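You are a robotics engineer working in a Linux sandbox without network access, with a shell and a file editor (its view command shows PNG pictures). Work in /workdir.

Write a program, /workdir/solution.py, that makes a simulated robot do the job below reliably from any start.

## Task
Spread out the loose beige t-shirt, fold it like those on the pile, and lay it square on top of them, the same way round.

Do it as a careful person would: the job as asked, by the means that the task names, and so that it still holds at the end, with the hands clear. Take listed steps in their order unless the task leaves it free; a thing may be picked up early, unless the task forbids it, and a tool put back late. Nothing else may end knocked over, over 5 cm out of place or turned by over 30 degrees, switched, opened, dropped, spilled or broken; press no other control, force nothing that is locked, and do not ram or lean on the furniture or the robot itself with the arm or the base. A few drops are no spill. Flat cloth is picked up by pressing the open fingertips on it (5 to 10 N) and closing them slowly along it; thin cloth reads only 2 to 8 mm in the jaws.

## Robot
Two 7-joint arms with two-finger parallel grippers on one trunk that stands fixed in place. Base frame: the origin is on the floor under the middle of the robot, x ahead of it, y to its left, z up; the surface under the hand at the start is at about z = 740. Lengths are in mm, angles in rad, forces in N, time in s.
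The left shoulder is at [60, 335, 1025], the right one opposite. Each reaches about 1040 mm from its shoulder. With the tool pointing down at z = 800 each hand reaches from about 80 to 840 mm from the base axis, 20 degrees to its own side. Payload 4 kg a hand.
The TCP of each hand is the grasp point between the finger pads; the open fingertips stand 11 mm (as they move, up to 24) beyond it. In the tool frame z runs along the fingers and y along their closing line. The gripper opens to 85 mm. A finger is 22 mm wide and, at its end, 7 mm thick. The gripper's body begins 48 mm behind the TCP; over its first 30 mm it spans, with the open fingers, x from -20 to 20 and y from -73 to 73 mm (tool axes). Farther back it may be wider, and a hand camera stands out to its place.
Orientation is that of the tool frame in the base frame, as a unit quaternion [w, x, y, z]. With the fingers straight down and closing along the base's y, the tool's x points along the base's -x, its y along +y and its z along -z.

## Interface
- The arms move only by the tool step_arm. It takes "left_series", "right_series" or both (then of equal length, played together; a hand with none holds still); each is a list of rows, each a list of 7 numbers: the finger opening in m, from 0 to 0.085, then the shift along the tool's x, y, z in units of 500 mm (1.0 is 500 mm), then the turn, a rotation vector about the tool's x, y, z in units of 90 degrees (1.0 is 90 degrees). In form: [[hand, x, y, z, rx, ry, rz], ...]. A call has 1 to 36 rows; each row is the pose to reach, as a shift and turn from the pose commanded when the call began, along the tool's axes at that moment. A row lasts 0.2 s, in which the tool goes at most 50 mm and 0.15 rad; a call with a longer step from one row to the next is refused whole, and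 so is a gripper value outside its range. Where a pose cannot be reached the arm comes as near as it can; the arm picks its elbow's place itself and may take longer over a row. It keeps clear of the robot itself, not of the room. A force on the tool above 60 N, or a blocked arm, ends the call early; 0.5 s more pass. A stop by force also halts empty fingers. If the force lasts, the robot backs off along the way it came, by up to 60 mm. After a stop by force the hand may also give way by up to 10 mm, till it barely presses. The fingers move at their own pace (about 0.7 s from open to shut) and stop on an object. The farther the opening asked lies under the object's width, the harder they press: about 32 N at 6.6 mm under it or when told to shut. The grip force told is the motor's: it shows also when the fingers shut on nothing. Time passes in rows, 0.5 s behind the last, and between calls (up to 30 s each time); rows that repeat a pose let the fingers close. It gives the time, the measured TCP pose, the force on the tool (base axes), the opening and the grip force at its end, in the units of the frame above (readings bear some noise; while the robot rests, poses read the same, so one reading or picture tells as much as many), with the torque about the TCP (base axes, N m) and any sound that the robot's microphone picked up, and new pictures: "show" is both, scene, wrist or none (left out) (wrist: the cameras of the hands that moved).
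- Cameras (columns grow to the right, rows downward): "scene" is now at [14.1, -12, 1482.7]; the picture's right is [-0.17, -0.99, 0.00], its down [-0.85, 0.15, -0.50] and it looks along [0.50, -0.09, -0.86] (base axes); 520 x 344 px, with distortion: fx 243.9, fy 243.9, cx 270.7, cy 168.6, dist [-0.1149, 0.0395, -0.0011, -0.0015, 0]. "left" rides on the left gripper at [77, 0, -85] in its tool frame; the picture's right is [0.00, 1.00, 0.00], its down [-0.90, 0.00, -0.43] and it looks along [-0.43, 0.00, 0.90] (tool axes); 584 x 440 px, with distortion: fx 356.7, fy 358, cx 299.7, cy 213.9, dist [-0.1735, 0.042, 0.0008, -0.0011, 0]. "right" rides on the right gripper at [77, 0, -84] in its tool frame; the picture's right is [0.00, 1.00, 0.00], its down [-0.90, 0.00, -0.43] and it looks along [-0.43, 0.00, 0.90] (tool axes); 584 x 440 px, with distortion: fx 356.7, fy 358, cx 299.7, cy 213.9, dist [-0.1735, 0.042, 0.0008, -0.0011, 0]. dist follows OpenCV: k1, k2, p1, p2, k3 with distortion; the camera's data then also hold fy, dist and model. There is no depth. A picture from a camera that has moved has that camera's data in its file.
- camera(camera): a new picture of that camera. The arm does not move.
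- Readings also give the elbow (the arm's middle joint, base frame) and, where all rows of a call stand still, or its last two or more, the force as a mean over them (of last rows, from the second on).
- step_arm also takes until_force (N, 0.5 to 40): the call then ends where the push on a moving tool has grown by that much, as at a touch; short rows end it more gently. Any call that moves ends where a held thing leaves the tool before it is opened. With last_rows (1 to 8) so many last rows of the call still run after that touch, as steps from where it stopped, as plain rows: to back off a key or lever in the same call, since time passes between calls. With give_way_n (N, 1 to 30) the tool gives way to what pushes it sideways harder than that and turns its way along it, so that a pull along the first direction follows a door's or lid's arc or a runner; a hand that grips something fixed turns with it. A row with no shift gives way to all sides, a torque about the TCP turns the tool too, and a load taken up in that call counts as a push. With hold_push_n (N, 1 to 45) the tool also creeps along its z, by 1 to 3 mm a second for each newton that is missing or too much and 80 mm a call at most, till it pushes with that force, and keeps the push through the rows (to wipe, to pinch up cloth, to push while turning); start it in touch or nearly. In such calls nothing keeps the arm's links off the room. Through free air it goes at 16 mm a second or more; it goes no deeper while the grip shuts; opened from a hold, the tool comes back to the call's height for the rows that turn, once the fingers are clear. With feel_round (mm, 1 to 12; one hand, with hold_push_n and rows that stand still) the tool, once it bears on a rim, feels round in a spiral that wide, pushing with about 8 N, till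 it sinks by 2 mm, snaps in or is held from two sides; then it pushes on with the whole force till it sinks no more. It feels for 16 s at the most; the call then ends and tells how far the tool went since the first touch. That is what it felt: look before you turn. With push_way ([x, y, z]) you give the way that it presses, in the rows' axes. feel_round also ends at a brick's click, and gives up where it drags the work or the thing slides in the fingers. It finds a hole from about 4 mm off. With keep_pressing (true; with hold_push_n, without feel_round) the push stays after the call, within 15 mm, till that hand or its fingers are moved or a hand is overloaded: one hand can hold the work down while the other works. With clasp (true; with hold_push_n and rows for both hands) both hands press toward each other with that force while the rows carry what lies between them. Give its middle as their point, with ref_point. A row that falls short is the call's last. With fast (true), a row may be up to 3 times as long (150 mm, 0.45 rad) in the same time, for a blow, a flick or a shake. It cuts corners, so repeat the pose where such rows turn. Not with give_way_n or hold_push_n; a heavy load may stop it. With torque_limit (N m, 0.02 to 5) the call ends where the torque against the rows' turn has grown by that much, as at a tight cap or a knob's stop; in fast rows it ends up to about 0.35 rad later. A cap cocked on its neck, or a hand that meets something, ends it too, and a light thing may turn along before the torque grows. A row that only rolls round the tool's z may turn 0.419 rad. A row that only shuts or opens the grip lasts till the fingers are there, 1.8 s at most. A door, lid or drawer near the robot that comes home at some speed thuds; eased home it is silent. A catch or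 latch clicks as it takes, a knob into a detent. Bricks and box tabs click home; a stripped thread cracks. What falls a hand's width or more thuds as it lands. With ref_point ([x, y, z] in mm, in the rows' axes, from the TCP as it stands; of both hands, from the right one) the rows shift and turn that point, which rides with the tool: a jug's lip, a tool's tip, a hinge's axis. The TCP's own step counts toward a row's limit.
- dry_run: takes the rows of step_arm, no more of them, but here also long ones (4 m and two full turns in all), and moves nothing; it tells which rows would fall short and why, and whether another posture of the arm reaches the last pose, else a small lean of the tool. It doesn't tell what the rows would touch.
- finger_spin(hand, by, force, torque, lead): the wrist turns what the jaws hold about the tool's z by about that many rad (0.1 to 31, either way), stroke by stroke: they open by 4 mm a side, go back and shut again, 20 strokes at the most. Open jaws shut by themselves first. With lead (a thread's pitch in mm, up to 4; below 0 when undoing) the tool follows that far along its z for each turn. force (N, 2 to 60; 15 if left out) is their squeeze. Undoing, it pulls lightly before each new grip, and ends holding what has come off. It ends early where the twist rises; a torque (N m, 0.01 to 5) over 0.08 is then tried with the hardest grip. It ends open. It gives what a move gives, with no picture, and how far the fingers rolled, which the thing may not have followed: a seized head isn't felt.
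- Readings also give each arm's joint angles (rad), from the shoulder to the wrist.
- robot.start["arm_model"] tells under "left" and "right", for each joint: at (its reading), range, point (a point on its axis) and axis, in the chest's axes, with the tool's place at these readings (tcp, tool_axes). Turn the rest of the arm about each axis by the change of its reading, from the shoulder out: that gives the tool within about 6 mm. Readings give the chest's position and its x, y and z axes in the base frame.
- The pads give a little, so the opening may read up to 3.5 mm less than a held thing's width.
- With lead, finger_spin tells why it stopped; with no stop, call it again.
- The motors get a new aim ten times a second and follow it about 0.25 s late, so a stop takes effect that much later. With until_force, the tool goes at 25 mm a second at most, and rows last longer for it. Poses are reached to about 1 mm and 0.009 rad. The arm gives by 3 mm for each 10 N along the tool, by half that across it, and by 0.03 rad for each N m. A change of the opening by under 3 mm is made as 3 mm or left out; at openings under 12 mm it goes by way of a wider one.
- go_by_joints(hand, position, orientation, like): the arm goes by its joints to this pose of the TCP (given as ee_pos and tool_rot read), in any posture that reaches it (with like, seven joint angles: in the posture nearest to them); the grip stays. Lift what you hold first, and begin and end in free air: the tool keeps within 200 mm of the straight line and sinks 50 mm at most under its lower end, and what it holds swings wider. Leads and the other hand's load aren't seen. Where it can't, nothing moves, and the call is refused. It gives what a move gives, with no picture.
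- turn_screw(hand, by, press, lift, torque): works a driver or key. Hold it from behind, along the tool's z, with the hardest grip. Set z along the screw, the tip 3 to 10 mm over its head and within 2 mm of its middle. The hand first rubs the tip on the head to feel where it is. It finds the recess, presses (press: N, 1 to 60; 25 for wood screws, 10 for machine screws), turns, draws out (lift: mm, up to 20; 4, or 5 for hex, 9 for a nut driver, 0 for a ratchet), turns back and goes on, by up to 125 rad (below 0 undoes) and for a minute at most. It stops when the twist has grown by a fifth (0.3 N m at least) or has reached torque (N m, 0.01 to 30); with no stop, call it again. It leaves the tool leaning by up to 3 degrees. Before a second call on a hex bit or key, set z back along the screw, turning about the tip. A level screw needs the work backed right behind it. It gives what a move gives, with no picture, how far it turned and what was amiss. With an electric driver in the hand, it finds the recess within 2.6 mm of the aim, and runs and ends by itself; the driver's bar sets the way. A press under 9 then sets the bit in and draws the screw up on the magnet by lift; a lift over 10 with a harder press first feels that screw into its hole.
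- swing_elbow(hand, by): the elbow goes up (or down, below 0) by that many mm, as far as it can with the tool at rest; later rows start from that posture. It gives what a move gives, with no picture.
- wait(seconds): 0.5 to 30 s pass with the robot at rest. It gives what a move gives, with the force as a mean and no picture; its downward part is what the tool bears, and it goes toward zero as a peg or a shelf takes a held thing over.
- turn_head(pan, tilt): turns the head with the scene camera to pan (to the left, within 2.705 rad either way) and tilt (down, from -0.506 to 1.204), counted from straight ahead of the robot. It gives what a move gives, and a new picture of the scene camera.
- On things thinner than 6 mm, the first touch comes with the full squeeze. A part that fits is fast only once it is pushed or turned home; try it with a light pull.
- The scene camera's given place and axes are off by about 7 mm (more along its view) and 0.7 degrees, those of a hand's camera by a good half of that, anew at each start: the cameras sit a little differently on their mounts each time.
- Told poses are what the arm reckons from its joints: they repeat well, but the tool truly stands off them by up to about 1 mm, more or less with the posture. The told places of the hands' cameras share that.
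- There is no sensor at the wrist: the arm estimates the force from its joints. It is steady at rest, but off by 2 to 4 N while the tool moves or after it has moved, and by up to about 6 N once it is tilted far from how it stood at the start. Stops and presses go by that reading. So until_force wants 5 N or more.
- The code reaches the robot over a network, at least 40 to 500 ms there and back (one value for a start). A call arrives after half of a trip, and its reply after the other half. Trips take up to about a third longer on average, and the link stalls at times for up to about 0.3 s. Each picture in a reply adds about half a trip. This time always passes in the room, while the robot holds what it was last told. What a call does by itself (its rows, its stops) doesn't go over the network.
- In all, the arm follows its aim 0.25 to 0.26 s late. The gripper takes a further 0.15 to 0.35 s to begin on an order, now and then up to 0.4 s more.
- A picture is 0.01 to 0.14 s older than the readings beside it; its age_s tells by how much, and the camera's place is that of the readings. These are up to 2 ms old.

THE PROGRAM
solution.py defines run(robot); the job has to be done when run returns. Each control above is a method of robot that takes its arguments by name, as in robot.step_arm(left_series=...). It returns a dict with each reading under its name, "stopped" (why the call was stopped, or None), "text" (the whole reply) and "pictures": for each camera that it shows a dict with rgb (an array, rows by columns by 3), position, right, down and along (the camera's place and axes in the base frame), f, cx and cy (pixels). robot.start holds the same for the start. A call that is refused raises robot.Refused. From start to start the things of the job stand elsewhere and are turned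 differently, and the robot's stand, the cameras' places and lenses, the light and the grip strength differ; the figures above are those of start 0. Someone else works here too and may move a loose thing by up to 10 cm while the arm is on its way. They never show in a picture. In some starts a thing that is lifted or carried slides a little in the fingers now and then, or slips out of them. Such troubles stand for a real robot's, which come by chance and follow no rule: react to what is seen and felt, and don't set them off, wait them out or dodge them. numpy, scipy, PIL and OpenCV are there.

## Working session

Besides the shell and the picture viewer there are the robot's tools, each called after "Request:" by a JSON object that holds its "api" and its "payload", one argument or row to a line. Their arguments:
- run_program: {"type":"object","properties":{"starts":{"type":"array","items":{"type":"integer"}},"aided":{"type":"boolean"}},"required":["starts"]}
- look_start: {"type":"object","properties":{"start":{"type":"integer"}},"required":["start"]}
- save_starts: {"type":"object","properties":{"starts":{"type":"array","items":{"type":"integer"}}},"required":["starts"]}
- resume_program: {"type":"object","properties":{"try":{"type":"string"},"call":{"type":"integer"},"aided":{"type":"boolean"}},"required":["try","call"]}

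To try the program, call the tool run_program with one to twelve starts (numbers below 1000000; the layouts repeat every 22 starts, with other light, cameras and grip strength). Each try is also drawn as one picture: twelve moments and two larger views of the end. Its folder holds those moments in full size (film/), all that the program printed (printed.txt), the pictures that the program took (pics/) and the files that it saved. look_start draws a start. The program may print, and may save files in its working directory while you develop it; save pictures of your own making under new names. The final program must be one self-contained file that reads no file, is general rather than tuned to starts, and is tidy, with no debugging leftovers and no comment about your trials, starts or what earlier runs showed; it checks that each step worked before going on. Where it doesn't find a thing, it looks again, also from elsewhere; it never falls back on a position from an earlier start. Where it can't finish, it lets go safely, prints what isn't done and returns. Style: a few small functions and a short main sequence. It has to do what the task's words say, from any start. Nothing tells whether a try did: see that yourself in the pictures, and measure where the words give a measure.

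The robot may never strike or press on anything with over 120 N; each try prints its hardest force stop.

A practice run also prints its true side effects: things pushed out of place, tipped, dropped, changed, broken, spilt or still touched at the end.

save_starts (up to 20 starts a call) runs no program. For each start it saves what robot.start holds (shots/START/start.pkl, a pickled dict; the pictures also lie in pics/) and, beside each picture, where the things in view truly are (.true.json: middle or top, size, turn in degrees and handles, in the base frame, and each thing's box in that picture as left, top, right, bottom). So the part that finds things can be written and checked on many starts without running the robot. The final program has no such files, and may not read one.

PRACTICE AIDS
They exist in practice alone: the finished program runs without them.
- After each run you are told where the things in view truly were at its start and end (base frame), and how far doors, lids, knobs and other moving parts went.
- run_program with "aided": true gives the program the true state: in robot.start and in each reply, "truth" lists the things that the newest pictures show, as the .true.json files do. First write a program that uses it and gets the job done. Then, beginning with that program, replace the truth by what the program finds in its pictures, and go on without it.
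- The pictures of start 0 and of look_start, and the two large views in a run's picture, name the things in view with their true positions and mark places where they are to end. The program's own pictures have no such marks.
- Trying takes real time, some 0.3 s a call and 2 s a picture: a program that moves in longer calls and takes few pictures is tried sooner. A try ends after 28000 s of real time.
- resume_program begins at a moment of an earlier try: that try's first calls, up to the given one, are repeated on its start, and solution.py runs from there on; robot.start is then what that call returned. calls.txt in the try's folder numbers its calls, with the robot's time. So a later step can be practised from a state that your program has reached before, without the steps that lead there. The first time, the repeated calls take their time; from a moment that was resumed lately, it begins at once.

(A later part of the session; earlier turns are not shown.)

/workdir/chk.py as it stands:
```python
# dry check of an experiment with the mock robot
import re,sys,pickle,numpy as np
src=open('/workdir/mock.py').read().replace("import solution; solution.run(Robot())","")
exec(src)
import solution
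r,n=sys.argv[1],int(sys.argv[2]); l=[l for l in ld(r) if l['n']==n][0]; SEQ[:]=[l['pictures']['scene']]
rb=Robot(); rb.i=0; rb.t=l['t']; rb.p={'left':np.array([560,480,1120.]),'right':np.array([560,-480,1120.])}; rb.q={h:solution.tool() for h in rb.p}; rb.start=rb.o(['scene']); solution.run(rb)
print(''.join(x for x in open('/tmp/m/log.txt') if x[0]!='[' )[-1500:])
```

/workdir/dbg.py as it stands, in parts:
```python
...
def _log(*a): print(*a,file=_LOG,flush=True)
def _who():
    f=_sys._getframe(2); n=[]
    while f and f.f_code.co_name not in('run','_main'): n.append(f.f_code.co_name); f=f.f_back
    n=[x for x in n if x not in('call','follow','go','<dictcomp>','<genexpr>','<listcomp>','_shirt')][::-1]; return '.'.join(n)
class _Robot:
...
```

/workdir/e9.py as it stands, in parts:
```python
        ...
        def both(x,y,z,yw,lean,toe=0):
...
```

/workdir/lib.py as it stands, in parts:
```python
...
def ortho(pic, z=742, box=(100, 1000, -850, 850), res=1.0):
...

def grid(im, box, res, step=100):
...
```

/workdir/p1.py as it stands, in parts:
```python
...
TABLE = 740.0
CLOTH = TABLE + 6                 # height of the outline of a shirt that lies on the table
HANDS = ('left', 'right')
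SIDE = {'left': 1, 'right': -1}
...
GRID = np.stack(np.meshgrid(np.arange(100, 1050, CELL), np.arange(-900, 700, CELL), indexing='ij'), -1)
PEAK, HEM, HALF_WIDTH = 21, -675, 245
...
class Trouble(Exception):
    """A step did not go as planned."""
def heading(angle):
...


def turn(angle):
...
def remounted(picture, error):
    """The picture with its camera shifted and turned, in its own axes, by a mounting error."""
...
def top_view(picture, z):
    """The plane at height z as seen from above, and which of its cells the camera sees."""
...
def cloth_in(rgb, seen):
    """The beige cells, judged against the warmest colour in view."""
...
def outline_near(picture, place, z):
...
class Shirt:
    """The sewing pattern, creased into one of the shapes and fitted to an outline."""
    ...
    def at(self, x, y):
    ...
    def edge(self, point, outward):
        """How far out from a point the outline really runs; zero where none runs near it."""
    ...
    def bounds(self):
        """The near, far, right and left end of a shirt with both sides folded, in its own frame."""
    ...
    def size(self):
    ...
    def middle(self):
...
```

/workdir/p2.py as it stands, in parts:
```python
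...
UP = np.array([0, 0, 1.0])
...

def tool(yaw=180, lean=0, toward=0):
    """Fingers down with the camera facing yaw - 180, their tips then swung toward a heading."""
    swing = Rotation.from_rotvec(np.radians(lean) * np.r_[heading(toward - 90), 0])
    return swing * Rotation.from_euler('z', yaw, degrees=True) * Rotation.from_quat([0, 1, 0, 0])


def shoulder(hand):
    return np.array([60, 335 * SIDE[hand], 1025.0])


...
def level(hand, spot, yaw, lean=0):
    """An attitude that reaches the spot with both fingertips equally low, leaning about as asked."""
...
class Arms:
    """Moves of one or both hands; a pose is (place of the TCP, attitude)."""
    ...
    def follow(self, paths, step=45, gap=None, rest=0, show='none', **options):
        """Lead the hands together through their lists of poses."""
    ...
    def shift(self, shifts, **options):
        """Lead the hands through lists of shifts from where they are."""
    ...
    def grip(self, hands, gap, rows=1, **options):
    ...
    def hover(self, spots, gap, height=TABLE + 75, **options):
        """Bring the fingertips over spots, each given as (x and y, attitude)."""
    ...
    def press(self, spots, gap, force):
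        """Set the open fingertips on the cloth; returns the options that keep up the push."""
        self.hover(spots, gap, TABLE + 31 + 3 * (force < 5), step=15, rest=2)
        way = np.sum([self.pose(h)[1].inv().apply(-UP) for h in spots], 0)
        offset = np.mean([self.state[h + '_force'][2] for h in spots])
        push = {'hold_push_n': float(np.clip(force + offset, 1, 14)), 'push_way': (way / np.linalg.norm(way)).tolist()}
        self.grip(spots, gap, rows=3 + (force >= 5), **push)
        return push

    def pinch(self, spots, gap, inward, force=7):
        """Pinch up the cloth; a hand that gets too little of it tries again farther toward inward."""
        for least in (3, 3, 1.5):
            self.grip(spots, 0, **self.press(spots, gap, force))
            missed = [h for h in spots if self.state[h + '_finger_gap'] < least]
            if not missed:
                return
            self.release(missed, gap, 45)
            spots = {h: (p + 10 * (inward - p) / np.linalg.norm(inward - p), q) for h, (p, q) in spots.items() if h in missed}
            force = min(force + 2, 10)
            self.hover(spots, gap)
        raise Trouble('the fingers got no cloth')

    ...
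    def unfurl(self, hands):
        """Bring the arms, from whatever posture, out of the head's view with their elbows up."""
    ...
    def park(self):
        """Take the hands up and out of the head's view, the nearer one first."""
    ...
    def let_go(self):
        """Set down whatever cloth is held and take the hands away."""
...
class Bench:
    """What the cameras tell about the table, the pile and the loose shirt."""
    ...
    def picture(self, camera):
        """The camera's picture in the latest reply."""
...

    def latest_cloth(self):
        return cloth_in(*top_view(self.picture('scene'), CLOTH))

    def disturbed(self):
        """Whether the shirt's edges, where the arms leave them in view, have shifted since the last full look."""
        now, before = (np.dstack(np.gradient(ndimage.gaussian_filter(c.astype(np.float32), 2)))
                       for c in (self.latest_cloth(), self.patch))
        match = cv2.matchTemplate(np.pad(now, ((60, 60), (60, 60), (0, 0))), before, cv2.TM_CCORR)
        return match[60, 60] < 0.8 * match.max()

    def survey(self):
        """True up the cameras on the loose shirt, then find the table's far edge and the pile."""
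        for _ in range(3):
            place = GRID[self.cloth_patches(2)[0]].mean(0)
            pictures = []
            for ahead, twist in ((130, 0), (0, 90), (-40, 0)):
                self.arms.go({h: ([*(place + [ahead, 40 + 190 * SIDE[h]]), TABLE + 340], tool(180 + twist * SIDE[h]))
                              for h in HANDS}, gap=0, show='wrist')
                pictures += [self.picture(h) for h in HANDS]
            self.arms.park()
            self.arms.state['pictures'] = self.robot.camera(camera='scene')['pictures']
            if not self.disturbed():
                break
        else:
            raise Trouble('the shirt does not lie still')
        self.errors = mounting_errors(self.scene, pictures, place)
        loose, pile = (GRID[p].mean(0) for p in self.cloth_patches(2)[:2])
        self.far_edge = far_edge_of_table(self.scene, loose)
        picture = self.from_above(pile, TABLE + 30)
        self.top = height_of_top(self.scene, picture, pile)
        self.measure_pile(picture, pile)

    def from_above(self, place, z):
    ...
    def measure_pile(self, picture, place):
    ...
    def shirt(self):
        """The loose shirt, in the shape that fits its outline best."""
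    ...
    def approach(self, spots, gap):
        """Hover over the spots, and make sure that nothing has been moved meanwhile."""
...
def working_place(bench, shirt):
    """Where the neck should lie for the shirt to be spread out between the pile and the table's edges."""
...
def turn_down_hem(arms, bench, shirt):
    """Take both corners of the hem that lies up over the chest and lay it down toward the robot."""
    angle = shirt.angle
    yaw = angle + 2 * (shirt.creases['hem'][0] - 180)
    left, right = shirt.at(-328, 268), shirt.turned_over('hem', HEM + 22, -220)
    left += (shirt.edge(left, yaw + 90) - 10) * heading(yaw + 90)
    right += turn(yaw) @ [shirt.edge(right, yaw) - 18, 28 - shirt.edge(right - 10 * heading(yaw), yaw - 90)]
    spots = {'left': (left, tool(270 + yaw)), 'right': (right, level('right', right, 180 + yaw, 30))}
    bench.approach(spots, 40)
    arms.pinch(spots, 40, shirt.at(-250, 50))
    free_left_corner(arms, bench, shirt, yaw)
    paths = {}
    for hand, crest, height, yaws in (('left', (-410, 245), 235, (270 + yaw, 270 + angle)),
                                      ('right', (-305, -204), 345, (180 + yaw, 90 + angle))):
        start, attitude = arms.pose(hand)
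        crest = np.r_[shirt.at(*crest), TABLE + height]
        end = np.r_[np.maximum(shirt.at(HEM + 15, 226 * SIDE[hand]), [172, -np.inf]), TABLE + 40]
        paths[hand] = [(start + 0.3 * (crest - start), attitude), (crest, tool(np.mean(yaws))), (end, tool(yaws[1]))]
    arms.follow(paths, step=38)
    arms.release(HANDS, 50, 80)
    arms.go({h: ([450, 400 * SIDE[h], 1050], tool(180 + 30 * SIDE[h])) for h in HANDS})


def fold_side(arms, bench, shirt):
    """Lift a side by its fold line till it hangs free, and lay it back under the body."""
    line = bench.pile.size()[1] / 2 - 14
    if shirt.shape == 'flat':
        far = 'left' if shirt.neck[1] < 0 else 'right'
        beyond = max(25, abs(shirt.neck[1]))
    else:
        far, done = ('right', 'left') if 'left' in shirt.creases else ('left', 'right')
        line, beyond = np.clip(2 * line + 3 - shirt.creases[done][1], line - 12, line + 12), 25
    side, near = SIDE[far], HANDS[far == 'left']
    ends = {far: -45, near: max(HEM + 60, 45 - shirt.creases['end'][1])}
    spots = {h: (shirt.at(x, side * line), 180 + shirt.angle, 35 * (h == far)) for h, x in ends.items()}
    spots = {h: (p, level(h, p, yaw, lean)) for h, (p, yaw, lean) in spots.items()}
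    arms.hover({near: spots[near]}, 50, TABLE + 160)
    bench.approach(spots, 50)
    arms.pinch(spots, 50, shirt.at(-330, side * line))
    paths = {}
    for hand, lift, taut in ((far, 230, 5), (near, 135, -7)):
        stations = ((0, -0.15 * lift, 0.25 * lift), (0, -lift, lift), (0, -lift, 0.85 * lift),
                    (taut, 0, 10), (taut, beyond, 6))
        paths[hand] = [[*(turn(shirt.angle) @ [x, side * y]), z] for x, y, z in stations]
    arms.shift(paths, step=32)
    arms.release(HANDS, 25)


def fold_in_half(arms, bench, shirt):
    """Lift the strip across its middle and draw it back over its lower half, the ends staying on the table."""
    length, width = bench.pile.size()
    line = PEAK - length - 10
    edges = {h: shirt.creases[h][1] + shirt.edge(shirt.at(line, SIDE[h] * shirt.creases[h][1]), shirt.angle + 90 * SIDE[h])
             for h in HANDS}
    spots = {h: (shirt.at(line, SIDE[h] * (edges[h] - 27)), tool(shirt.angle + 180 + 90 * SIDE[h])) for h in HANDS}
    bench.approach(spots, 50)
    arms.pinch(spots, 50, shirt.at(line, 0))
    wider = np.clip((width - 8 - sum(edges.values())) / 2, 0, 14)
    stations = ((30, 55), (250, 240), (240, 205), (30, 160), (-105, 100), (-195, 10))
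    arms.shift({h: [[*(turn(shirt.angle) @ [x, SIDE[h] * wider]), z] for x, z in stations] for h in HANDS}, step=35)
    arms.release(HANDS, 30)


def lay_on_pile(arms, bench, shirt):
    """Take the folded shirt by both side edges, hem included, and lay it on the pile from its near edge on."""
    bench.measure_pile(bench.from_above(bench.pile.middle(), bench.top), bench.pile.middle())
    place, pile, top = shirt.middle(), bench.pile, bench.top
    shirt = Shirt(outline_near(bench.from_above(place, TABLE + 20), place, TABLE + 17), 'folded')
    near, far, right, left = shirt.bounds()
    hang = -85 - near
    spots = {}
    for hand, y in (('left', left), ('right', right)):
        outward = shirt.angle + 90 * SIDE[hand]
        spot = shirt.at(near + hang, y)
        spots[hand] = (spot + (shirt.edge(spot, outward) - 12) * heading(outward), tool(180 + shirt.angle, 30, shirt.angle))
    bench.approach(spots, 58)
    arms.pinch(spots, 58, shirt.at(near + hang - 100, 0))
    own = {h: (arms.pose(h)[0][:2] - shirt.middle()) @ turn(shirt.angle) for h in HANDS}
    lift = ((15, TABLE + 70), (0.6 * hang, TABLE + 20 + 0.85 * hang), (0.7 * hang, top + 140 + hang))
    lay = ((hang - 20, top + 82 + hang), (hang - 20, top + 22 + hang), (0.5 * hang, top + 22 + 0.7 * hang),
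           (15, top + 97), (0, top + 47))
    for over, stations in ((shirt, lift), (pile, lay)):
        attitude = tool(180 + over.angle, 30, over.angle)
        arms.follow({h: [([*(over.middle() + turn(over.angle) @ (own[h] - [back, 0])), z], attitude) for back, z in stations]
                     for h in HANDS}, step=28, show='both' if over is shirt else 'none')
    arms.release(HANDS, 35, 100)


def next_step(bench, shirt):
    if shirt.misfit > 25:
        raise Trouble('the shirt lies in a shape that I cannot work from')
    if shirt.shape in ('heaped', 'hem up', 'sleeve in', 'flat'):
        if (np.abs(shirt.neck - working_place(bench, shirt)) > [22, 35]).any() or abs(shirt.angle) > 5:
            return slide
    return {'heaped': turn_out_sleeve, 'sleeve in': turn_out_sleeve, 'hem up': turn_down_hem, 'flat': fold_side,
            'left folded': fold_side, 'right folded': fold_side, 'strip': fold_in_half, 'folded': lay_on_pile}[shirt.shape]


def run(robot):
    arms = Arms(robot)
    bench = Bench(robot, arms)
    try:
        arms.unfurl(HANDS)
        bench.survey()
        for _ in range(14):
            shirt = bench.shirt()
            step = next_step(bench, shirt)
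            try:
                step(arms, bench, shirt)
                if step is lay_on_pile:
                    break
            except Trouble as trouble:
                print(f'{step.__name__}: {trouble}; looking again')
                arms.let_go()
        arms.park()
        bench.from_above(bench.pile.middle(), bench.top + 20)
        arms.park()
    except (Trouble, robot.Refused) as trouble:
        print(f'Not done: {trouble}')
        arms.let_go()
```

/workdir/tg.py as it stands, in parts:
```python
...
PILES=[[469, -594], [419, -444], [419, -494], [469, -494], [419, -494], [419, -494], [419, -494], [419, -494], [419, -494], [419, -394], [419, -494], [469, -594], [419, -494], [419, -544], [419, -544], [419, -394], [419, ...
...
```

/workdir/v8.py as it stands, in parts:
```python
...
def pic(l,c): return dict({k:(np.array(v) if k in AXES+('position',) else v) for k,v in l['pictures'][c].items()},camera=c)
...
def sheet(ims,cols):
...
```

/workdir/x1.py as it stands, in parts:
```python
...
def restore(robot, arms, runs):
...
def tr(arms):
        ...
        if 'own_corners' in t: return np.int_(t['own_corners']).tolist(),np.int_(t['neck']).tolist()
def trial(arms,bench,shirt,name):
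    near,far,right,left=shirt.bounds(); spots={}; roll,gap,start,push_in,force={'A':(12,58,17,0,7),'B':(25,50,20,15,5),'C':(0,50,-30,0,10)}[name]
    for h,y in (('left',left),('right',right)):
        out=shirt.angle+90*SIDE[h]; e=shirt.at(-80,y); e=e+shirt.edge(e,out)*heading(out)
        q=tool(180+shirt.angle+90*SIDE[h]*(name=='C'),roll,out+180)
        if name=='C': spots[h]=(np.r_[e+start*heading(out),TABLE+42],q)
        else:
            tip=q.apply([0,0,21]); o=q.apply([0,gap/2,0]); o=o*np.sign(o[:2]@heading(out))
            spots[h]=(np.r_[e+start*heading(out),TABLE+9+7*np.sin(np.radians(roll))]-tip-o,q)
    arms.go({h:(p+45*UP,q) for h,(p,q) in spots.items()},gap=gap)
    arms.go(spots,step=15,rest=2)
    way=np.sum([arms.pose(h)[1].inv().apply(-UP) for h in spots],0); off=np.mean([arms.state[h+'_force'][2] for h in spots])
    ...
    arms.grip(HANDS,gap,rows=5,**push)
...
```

View /workdir/pics/s.png

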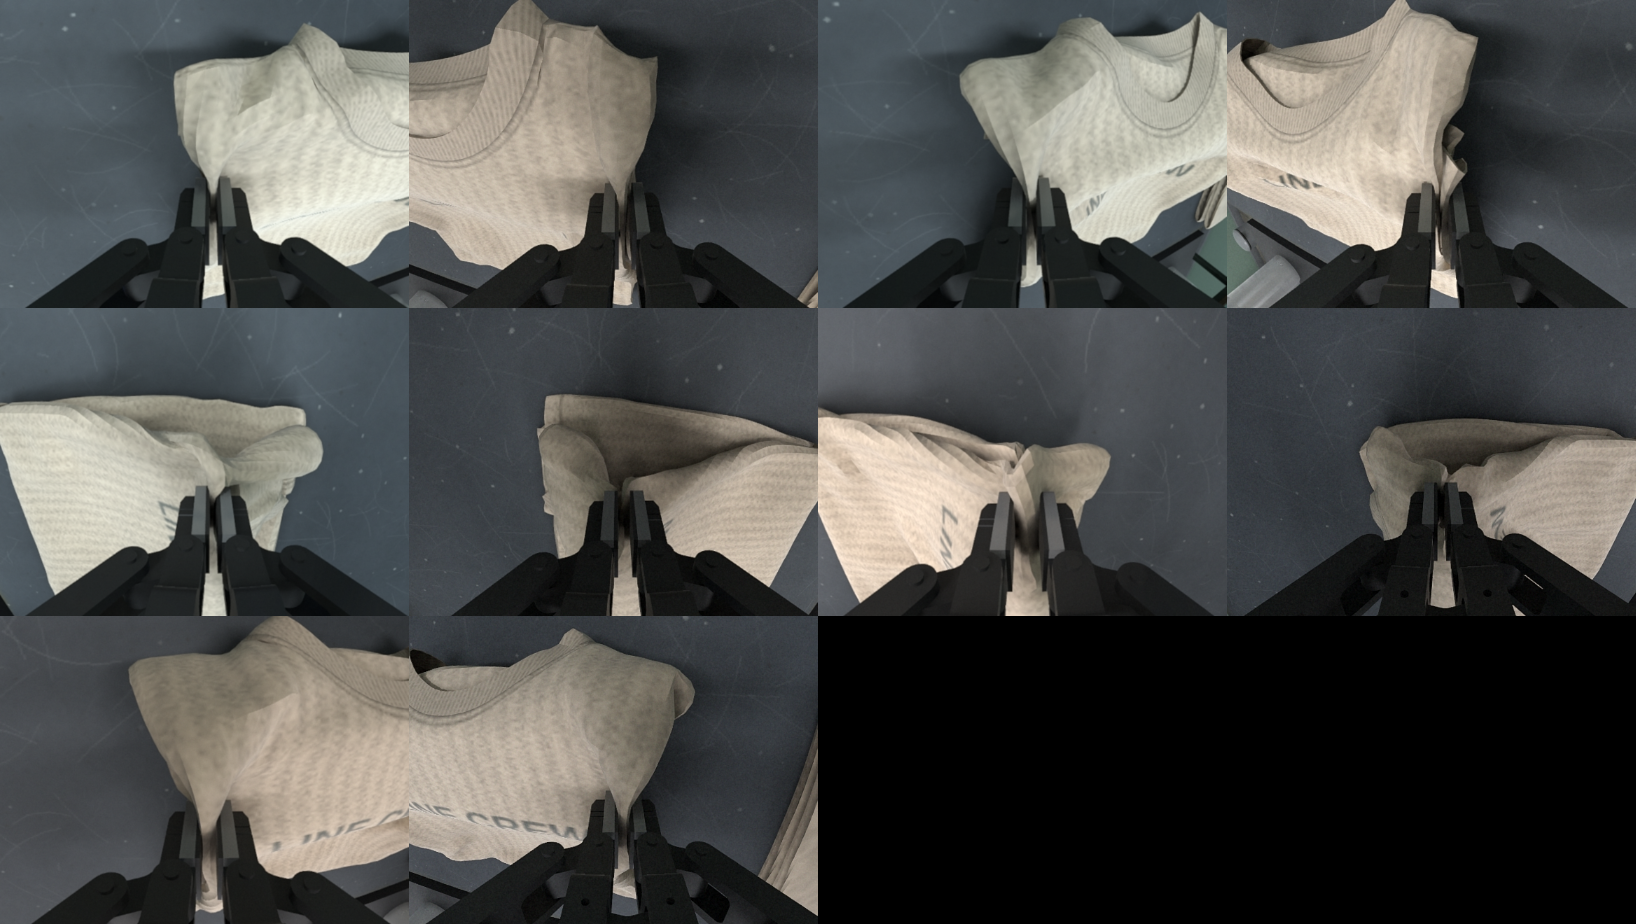

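```bash
cd /workdir && cat > ed.py <<'E'
class F:
    def __init__(s,n): s.n=n; s.s=open(n).read()
    def rep(s,a,b):
        assert s.s.count(a)==1,(s.s.count(a),a); s.s=s.s.replace(a,b); open(s.n,'w').write(s.s)
    def between(s,a,b,new): i=s.s.index(a); s.rep(s.s[i:s.s.index(b,i)],new)
E
python - <<'E'
from ed import F
f=F('p2.py')
f.between("def tool(","def shoulder",'''def swing(lean, toward):
    """The turn that swings hanging fingertips toward a heading."""
    return Rotation.from_rotvec(np.radians(lean) * np.r_[heading(toward - 90), 0])


def tool(yaw=180, lean=0, toward=0):
    """Fingers down with the camera facing yaw - 180, their tips then swung toward a heading."""
    return swing(lean, toward) * Rotation.from_euler('z', yaw, degrees=True) * Rotation.from_quat([0, 1, 0, 0])


''')
f.rep("""        self.hover(spots, gap, TABLE + 31 + 3 * (force < 5), step=15, rest=2)
""","""        dip = max(abs(q.apply([0, 0.4 * gap, 0])[2]) for _, q in spots.values())
        self.hover(spots, gap, TABLE + 31 + dip + 3 * (force < 5), step=15, rest=2)
""")
f.rep("""    def pinch(self, spots, gap, inward, force=7):
        \"\"\"Pinch up the cloth; a hand that gets too little of it tries again farther toward inward.\"\"\"
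        for least in (3, 3, 1.5):
""","""    def pinch(self, spots, gap, inward, force=7, enough=3):
        \"\"\"Pinch up the cloth; a hand that gets too little of it tries again farther toward inward.\"\"\"
        for least in (enough, enough, 1.5):
""")
f.rep("""    arms.pinch(spots, 40, shirt.at(-250, 50))
""","""    arms.pinch(spots, 40, shirt.at(-250, 50), enough=2.2)
""")
f.rep("[172, -np.inf]), TABLE + 40]","[172, -np.inf]), TABLE + 62]")
f.between("    hang = -85 - near","def next_step",'''    hang = -78 - near
    spots = {}
    for hand, y in (('left', left), ('right', right)):
        spot, outward = shirt.at(near + hang, y), shirt.angle + 90 * SIDE[hand]
        spots[hand] = (spot + (shirt.edge(spot, outward) - 10) * heading(outward), tool(180 + shirt.angle, 25, outward + 180))
    bench.approach(spots, 60)
    arms.pinch(spots, 60, shirt.at(near + hang - 100, 0))
    own = {h: (arms.pose(h)[0][:2] - shirt.middle()) @ turn(shirt.angle) + [0, 4 * SIDE[h]] for h in HANDS}

    def pose(hand, over, back, z, lean):
        attitude = swing(lean, over.angle) * tool(180 + over.angle, 25, over.angle - 90 * SIDE[hand])
        return [*(over.middle() + turn(over.angle) @ (own[hand] - [back, 0])), z], attitude

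    lift = ((15, TABLE + 70, 10), (0.6 * hang, TABLE + 20 + 0.85 * hang, 30), (0.7 * hang, top + 100 + hang, 35))
    lay = ((hang - 20, top + 100 + hang, 35), (hang - 20, top + 22 + hang, 35), (0.5 * hang, top + 22 + 0.7 * hang, 35),
           (18, top + 97, 35), (5, top + 47, 35))
    for over, stations in ((shirt, lift), (pile, lay)):
        arms.follow({h: [pose(h, over, *s) for s in stations] for h in HANDS}, step=28, show='both')
    arms.grip(HANDS, 30)
    arms.shift({h: [arms.pose(h)[1].apply(-50 * UP) + 20 * UP] for h in HANDS})


''')
f.rep("""        if (np.abs(shirt.neck - working_place(bench, shirt)) > [22, 35]).any() or abs(shirt.angle) > 5:
""","""        off = np.r_[shirt.neck - working_place(bench, shirt), shirt.angle]
        if (np.abs(off) > np.array([22, 35, 5]) * (2 if shirt.shape == 'hem up' else 1)).any():
""")
E
python - <<'E'
s=open('/workdir/x1.py').read()
open('/workdir/x0.py','w').write(s[:s.index('def trial')])
E
cat > x2.py <<'E'
def _main(robot):
    arms=Arms(robot); bench,k=restore(robot,arms,'022'); _log('START',k,_tm.ctime())
    lay_on_pile(arms,bench,bench.shirt()); arms.park(); bench.from_above(bench.pile.middle(), bench.top + 20); _PICS[-1]['tag']='end'; _log(tr(arms))
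E
cat p1.py p2.py dbg.py x0.py x2.py > solution.py; python chk.py 022_start24 105
```

```text
START 24 Thu Dec 24 18:53:29 2026
SEE folded 4.9 [647.  -11.8] -0.2 {'left': 145, 'right': 145, 'end': 341} far 898.0 top 768.0 pile [ 429.3 -500.5] [359.2 300.8] -0.5
None
```

Request:
{"api": "resume_program", "payload": {
  "try": "022_start24",
  "call": 105,
  "aided": true
}}

```text
start 24: the program ran to its end; ended at 332 s after 19 calls; force stops 0; side effects: none; picture: runs/025_start24/film.png
truly, at the start (base frame, mm): beige t-shirt middle [466.0, 31.0, 745.0], its own corners (two of the hem, then the upper outer ends) [[445.0, 365.0, 748.0], [722.0, -47.0, 742.0], [449.0, -135.0, 752.0], [491.0, 358.0, 741.0]], the middle of its top edge [658.0, 11.0, 742.0], 54% lying open
truly, at the end (base frame, mm): beige t-shirt middle [412.0, -496.0, 790.0], its own corners (two of the hem, then the upper outer ends) [[559.0, -414.0, 787.0], [548.0, -565.0, 786.0], [489.0, -440.0, 789.0], [459.0, -536.0, 785.0]], the middle of its top edge [585.0, -510.0, 781.0], 30% lying open; blue laundry tote middle [695.0, 550.0, 782.0], turned 0.0 degrees
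```

Request:
{"api": "resume_program", "payload": {
  "try": "022_start31",
  "call": 111,
  "aided": true
}}

```text
start 31: the program ran to its end; ended at 340 s after 19 calls; force stops 0; side effects: none; picture: runs/026_start31/film.png
truly, at the start (base frame, mm): beige t-shirt middle [461.0, 156.0, 745.0], its own corners (two of the hem, then the upper outer ends) [[478.0, 490.0, 748.0], [707.0, 50.0, 742.0], [426.0, -7.0, 752.0], [523.0, 478.0, 741.0]], the middle of its top edge [650.0, 114.0, 742.0], 54% lying open; folded beige t-shirt middle [419.0, -394.0, 769.0], turned -89.0 degrees; folded beige t-shirt middle [436.0, -389.0, 749.0], turned -91.0 degrees; blue laundry tote middle [695.0, 650.0, 782.0], turned 0.0 degrees
truly, at the end (base frame, mm): beige t-shirt middle [419.0, -390.0, 791.0], its own corners (two of the hem, then the upper outer ends) [[551.0, -320.0, 786.0], [554.0, -459.0, 792.0], [496.0, -333.0, 791.0], [481.0, -429.0, 789.0]], the middle of its top edge [584.0, -383.0, 781.0], 29% lying open; blue laundry tote middle [695.0, 650.0, 782.0], turned 0.0 degrees
```

```bash
cd /workdir; cat > v15.py <<'E'
import sys
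from v8 import *
from tgp import PILES
ims=[]
for r in sys.argv[1:]:
    r=glob.glob(f'runs/{int(r):03d}_*')[0]; p=PILES[int(r.split('start')[-1])%22]
    L=pickle.load(open(r+'/log.pkl','rb')); E=[l for l in L if 'errors' in l][0]['errors']
    for l in L:
        if l['tag']=='lay_on_pile':
            ims.append(cv2.resize(l['pictures']['scene']['rgb'][20:260,150:390] if len(ims)%4==0 else l['pictures']['scene']['rgb'][60:300,280:520],None,fx=2,fy=2))
            if len(ims)%4==2: ims.append(cv2.resize(l['pictures']['right']['rgb'],None,fx=.85,fy=.85))
        if l['tag']=='end':
            box=(p[0]-240,p[0]+240,p[1]-200,p[1]+200); im=lib.grid(lib.ortho(remounted(pic(l,'right'),E['right']),790,box,1)[0],box,1); cv2.rectangle(im,(57,54),(343,426),(0,255,0)); ims.append(im)
            print([(t['corners'],t['top_z']) for t in l['truth'] if 'neck' in t])
sheet(ims,4)
E
grep ^PILES tg.py > tgp.py; python v15.py 25 26; grep -hE "lay_on_pile(.pinch.*grip| t=|.grip|.shift)" runs/025_*/log.txt runs/026_*/log.txt | sed 's/ real=[0-9]*//; s/lay_on_pile//' | cut -c1-260
```

```text
[([[251.0, -628.0, 803.0], [584.0, -628.0, 792.0], [575.0, -357.0, 805.0], [253.0, -353.0, 800.0]], 819.0)]
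[([[264.0, -249.0, 789.0], [258.0, -534.0, 800.0], [583.0, -529.0, 799.0], [568.0, -241.0, 790.0]], 816.0)]
[9] .pinch.press.grip t=293.5 l:[564, 129, 774] F[3, 1, 1] g60.4 J[-0.0, -0.3, -0.4, 0.2] r:[572, -149, 772] F[0, -3, 6] g60.4 J[-0.3, -0.7, 0.2, -0.3] 
[10] .pinch.grip t=296.3 l:[565, 127, 770] F[-1, 4, 6] g4.4 J[-0.0, -0.3, -0.4, 0.2] r:[572, -143, 768] F[1, 1, 10] g6.4 J[-0.3, -0.7, 0.2, -0.3] 
[11]  t=300.3 l:[389, 124, 1116] F[1, 0, 1] g4.4 J[-0.7, -0.7, -0.9, 0.5] r:[398, -150, 1115] F[2, 2, -2] g6.0 J[-1.9, -2.4, 0.2, -0.5] 
[12]  t=311.9 l:[490, -356, 819] F[0, 2, 4] g4.4 J[1.2, 0.1, 0.8, -1.7] r:[498, -632, 817] F[1, 2, 0] g6.0 J[-1.6, -1.6, 1.1, 0.3] 
[13] .grip t=313.5 l:[489, -355, 817] F[1, 3, 2] g30.4 J[1.2, 0.1, 0.8, -1.7] r:[497, -632, 816] F[2, 1, -2] g30.0 J[-1.6, -1.6, 1.1, 0.3] 
[14] .shift t=314.8 l:[463, -334, 874] F[2, 0, 2] g30.4 J[1.2, 0.1, 0.8, -1.7] r:[472, -654, 873] F[1, 2, -2] g30.0 J[-1.7, -1.7, 1.0, 0.3] 
[9] .pinch.press.grip t=302.6 l:[554, 152, 774] F[0, -1, 2] g60.5 J[-0.1, -0.3, -0.4, 0.2] r:[565, -126, 772] F[0, -1, 6] g61.2 J[-0.3, -0.7, 0.2, -0.3] 
[10] .pinch.grip t=305.0 l:[554, 149, 772] F[0, -3, 8] g6.1 J[-0.1, -0.3, -0.4, 0.2] r:[565, -119, 769] F[-3, 2, 10] g9.4 J[-0.3, -0.7, 0.2, -0.3] 
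[11]  t=309.3 l:[378, 144, 1117] F[0, -4, 1] g5.0 J[-0.9, -0.6, -1.0, 0.6] r:[389, -129, 1117] F[1, 1, 1] g7.2 J[-1.8, -2.4, 0.2, -0.5] 
[12]  t=319.9 l:[489, -254, 817] F[-1, -2, 2] g5.8 J[0.9, -0.2, 1.7, -2.4] r:[492, -528, 814] F[-1, 3, 4] g7.6 J[-1.6, -1.6, 1.2, -0.0] 
[13] .grip t=321.8 l:[491, -250, 815] F[-1, 0, 0] g30.2 J[0.9, -0.2, 1.7, -2.4] r:[493, -529, 813] F[-1, -1, 0] g30.2 J[-1.6, -1.6, 1.2, -0.0] 
[14] .shift t=323.5 l:[465, -231, 871] F[0, -2, 0] g30.2 J[0.9, -0.3, 1.5, -2.3] r:[468, -551, 872] F[-1, 0, 0] g30.2 J[-1.7, -1.7, 1.1, 0.0] 
```

View /workdir/pics/s.png

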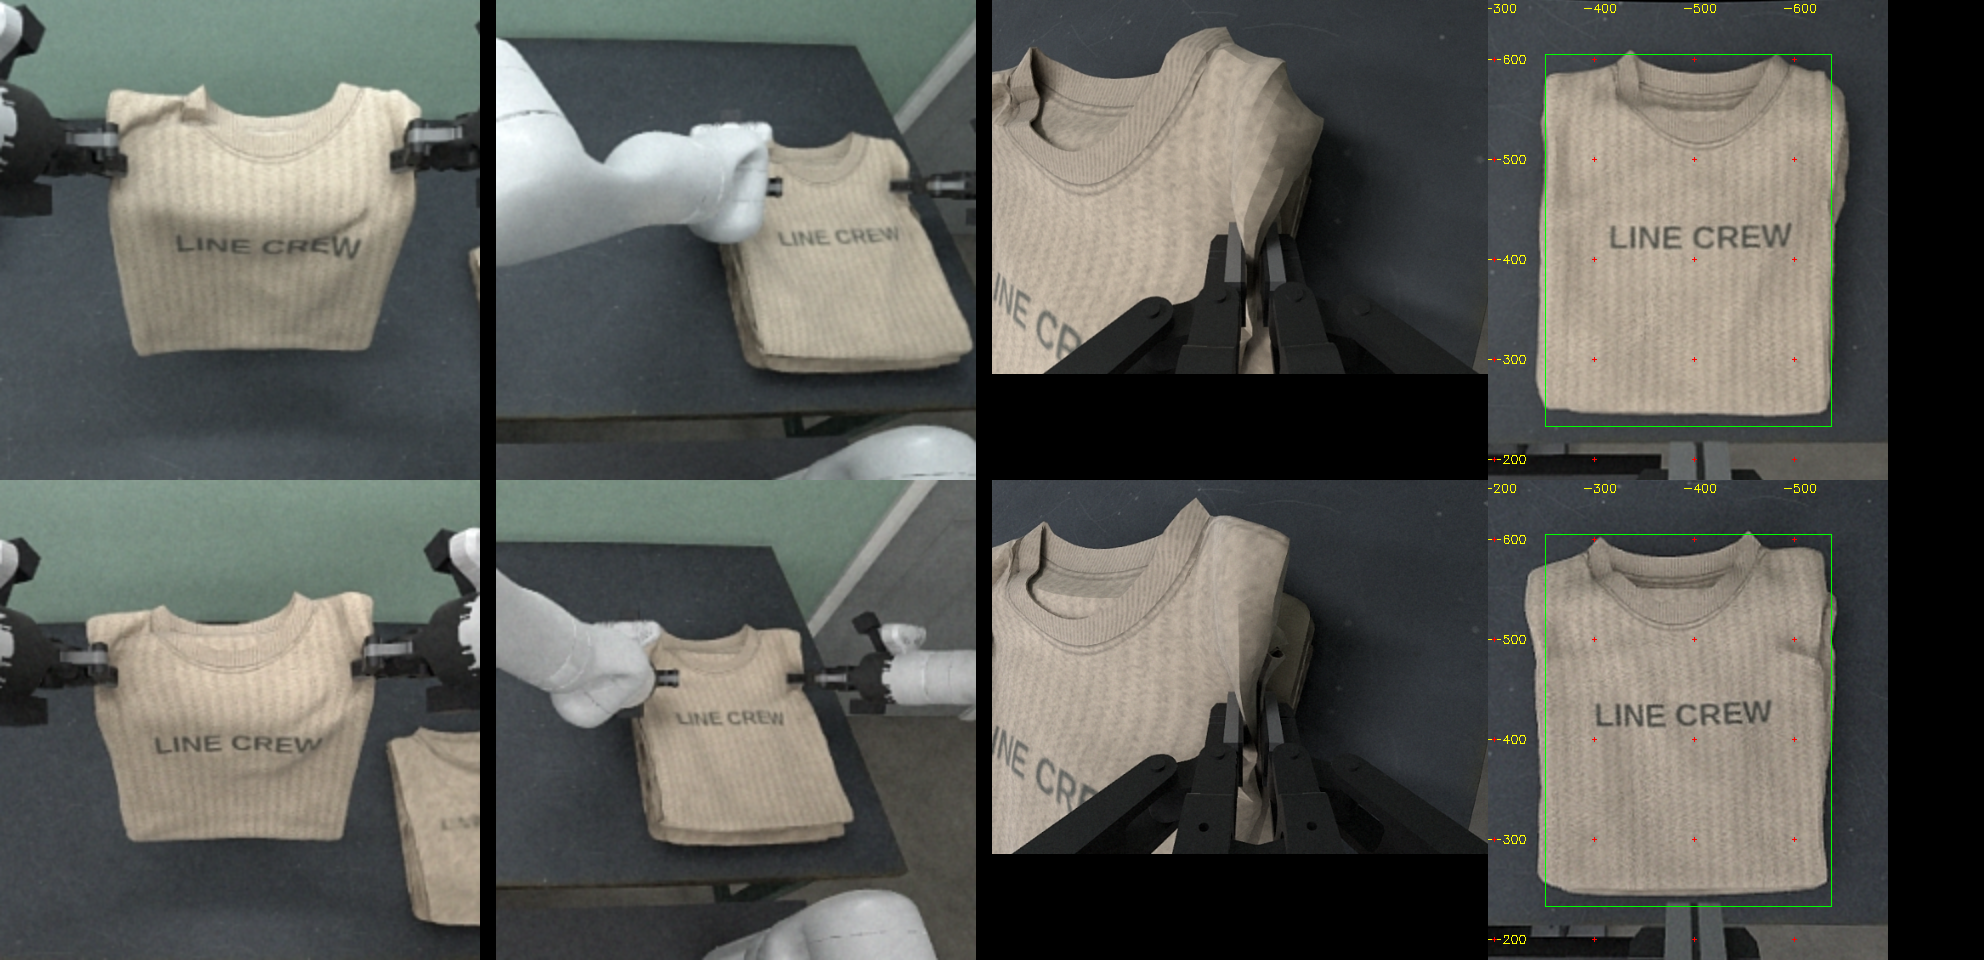

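```bash
cd /workdir && cat > v16.py <<'E'
import sys,re
from v8 import *
for r in sorted(sum([glob.glob(f'runs/{int(a):03d}_*') for a in sys.argv[1:]],[])):
    L=pickle.load(open(r+'/log.pkl','rb')); E=[l for l in L if 'errors' in l][0]['errors']
    for l in [l for l in L if l['tag'].startswith('lay_on_pile') and 'scene' in l['pictures'] and 'left' in l['pictures']][:1]:
        line=[x for x in open(r+'/log.txt') if x.startswith(f"[{l['n']}]")][0]; H=np.array([eval(x) for x in re.findall(r'[lr]:(\[[^]]*\])',line)],float)
        p=remounted(pic(l,'scene'),E['scene']); cloth=cloth_in(*top_view(p,H[0,2]-250)); o=[]
        for inset in (25,45):
            e=[]
            for (x,y,z),s in zip(H,(1,-1)):
                c=cloth&(np.abs(GRID-[x,y-s*inset])<[200,4]).all(-1); e.append(GRID[c][:,0].min()-x if c.any() else 999)
            o+=e
        print(r[-12:],o)
E
python v16.py 22 25 26
```

```text
/022_start22 [np.float64(-57.0), np.float64(-36.0), np.float64(-55.0), np.float64(-40.0)]
/022_start23 [np.float64(-62.0), np.float64(-105.0), np.float64(-74.0), np.float64(-101.0)]
/022_start24 [np.float64(-42.0), np.float64(-116.0), np.float64(-64.0), np.float64(-110.0)]
/022_start26 [np.float64(-23.0), np.float64(-115.0), np.float64(-39.0), np.float64(-111.0)]
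/022_start28 [np.float64(-56.0), np.float64(-100.0), np.float64(-66.0), np.float64(-94.0)]
/022_start29 [np.float64(-59.0), np.float64(-96.0), np.float64(-73.0), np.float64(-90.0)]
/022_start30 [np.float64(-40.0), np.float64(-116.0), np.float64(-62.0), np.float64(-108.0)]
/022_start31 [np.float64(-93.0), np.float64(-32.0), np.float64(-83.0), np.float64(-58.0)]
/022_start32 [np.float64(-65.0), np.float64(-72.0), np.float64(-67.0), np.float64(-94.0)]
/022_start33 [np.float64(-54.0), np.float64(-72.0), np.float64(-54.0), np.float64(-70.0)]
/025_start24 [np.float64(-57.0), np.float64(-64.0), np.float64(-55.0), np.float64(-64.0)]
/026_start31 [np.float64(-58.0), np.float64(-69.0), np.float64(-58.0), np.float64(-69.0)]
```

```bash
cd /workdir && python - <<'E'
from ed import F
f=F('p2.py')
f.rep("""    def survey(self):""",'''    def hangs_level(self, drop):
        """Whether the latest scene picture shows the cloth in the two hands ending equally far below both."""
        places = [self.arms.pose(h)[0] - [0, 25 * SIDE[h], drop] for h in HANDS]
        cloth = cloth_in(*top_view(self.picture('scene'), places[0][2]))
        ends = [np.min(GRID[cloth & (np.abs(GRID - p[:2]) < [200, 4]).all(-1), 0] - p[0], initial=200) for p in places]
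        return max(ends) < 100 and np.ptp(ends) < 32

    def survey(self):''')
f.rep("""    def latest_cloth(self):
        return cloth_in(*top_view(self.picture('scene'), CLOTH))

""","")
f.rep("for c in (self.latest_cloth(), self.patch))","for c in (cloth_in(*top_view(self.picture('scene'), CLOTH)), self.patch))")
f.between("    line = bench.pile.size()[1] / 2 - 14","    spots = {h: (p, level(h, p, yaw, lean))",'''    line, taper = bench.pile.size()[1] / 2 - 18, 0
    if shirt.shape == 'flat':
        far = 'left' if shirt.neck[1] < 0 else 'right'
        beyond = max(25, abs(shirt.neck[1]))
    else:
        far, done = ('right', 'left') if 'left' in shirt.creases else ('left', 'right')
        line, taper, beyond = np.clip(2 * line + 4 - shirt.creases[done][1], line - 12, line + 12), 6, 25
    side, near = SIDE[far], HANDS[far == 'left']
    ends = {far: (-45, line), near: (max(HEM + 60, 45 - shirt.creases['end'][1]), line - taper)}
    spots = {h: (shirt.at(x, side * y), 180 + shirt.angle, 35 * (h == far)) for h, (x, y) in ends.items()}
''')
f.rep("line = PEAK - length - 10","line = PEAK - length - 18")
f.between("def lay_on_pile","def next_step",'''def lay_on_pile(arms, bench, shirt):
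    """Scoop the folded shirt up by both side edges, hem included, and lay it on the pile from its near edge on."""
    bench.measure_pile(bench.from_above(bench.pile.middle(), bench.top), bench.pile.middle())
    place, pile, top = shirt.middle(), bench.pile, bench.top
    shirt = Shirt(outline_near(bench.from_above(place, TABLE + 20), place, TABLE + 12), 'folded')
    near, _, right, left = shirt.bounds()
    hang = np.clip(near - HEM - 85, -near - 105, -near - 70)
    spots = {}
    for hand, y in (('left', left), ('right', right)):
        spot, outward = shirt.at(near + hang, y), shirt.angle + 90 * SIDE[hand]
        spots[hand] = (spot + (shirt.edge(spot, outward) - 10) * heading(outward), tool(180 + shirt.angle, 25, outward + 180))
    bench.approach(spots, 60)
    arms.pinch(spots, 60, shirt.at(near + hang - 100, 0))
    own = {h: (arms.pose(h)[0][:2] - shirt.middle()) @ turn(shirt.angle) + [0, 2 * SIDE[h]] for h in HANDS}

    def carry(over, stations, **options):
        """A station is: how far short of its place over that shirt a hand is, how high, and how far it tips the collar up."""
        arms.follow({h: [([*(over.middle() + turn(over.angle) @ (own[h] - [back, 0])), z],
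                          swing(tip, over.angle) * tool(180 + over.angle, 25, over.angle - 90 * SIDE[h]))
                         for back, z, tip in stations] for h in HANDS}, step=28, **options)

    lift = [(15, TABLE + 70, 10), (0.6 * hang, TABLE + 20 + 0.85 * hang, 30), (0.7 * hang, top + 100 + hang, 38)]
    carry(shirt, lift, show='scene')
    if not bench.hangs_level(hang):
        carry(shirt, [lift[1], (15, TABLE + 100, 38), (5, TABLE + 45, 38)])
        raise Trouble('a hand does not hold all layers')
    carry(pile, [(hang - 12, top + 100 + hang, 38), (hang - 12, top + 22 + hang, 38),
                 (0.5 * hang + 8, top + 22 + 0.7 * hang, 38), (26, top + 97, 38), (13, top + 47, 38)])
    arms.grip(HANDS, 30)
    arms.shift({h: [arms.pose(h)[1].apply(-50 * UP) + 20 * UP] for h in HANDS})


def check_pile(arms, bench):
    """Look from above whether the shirt lies within the edges of the pile."""
    arms.park()
    pile = bench.pile
    outline = outline_near(bench.from_above(pile.middle(), bench.top + 20), pile.middle(), bench.top + 20)
    overhang = (np.abs((outline - pile.middle()) @ turn(pile.angle)) - pile.size() / 2).max()
    if overhang > 28:
        raise Trouble(f'the shirt is on the pile, but stands out by {overhang:.0f} mm')


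''')
i=f.s.index("def run(robot):")
f.rep(f.s[i:],'''def fold_and_pile(arms, bench):
    """Look at the shirt and do what its shape calls for, till it is on the pile."""
    for _ in range(16):
        shirt = bench.shirt()
        step = next_step(bench, shirt)
        try:
            step(arms, bench, shirt)
            if step is lay_on_pile:
                return
        except Trouble as trouble:
            print(f'{step.__name__}: {trouble}; looking again')
            arms.let_go()
    raise Trouble(f'the shirt is still on the table ({shirt.shape})')


def run(robot):
    arms = Arms(robot)
    bench = Bench(robot, arms)
    try:
        arms.unfurl(HANDS)
        bench.survey()
        fold_and_pile(arms, bench)
        check_pile(arms, bench)
    except (Trouble, robot.Refused) as trouble:
        print(f'Not done: {trouble}')
    with suppress(Trouble, robot.Refused):
        arms.let_go()
''')
f=F('dbg.py')
f.rep("'<listcomp>','_shirt')","'<listcomp>','_shirt','fold_and_pile')")
E
cat p1.py p2.py dbg.py > solution.py; python mock.py; grep -c . /tmp/m/log.txt; grep -A12 CRASH /tmp/m/log.txt; grep SEE /tmp/m/log.txt | cut -c1-60; tail -2 /tmp/m/log.txt
```

```text
lay_on_pile: a hand does not hold all layers; looking again
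Not done: the shirts are not to be seen
131
SEE heaped 4.1 [613.7  20.9] 0.8 {'hem': 333, 'sleeve': 172}
SEE heaped 4.8 [821.5   5.7] -1.3 {'hem': 331, 'sleeve': 185
SEE hem up 8.0 [826.5  -0.9] 2.9 {'hem': 326} far 900.0 top 
SEE flat 7.2 [813.1 -19.3] 0.6 {'end': 631} far 900.0 top 76
SEE flat 6.5 [839.8 -12.5] 1.1 {'end': 660} far 900.0 top 76
SEE left folded 4.4 [840.5  -7.4] 0.6 {'left': 130, 'end': 6
SEE strip 5.6 [840.3  -7.5] 0.8 {'left': 128, 'right': 143, 
SEE folded 4.3 [640.   -6.1] 0.5 {'left': 134, 'right': 159,
[123] shirt.cloth_patches t=193.2 real=0 l:[560, 480, 1120] F[0, 0, 0] g40.0 J[0, 0, 0, 0] r:[560, -480, 1120] F[0, 0, 0] g40.0 J[0, 0, 0, 0] 
[124] shirt.cloth_patches t=193.2 real=0 l:[560, 480, 1120] F[0, 0, 0] g40.0 J[0, 0, 0, 0] r:[560, -480, 1120] F[0, 0, 0] g40.0 J[0, 0, 0, 0] 
```

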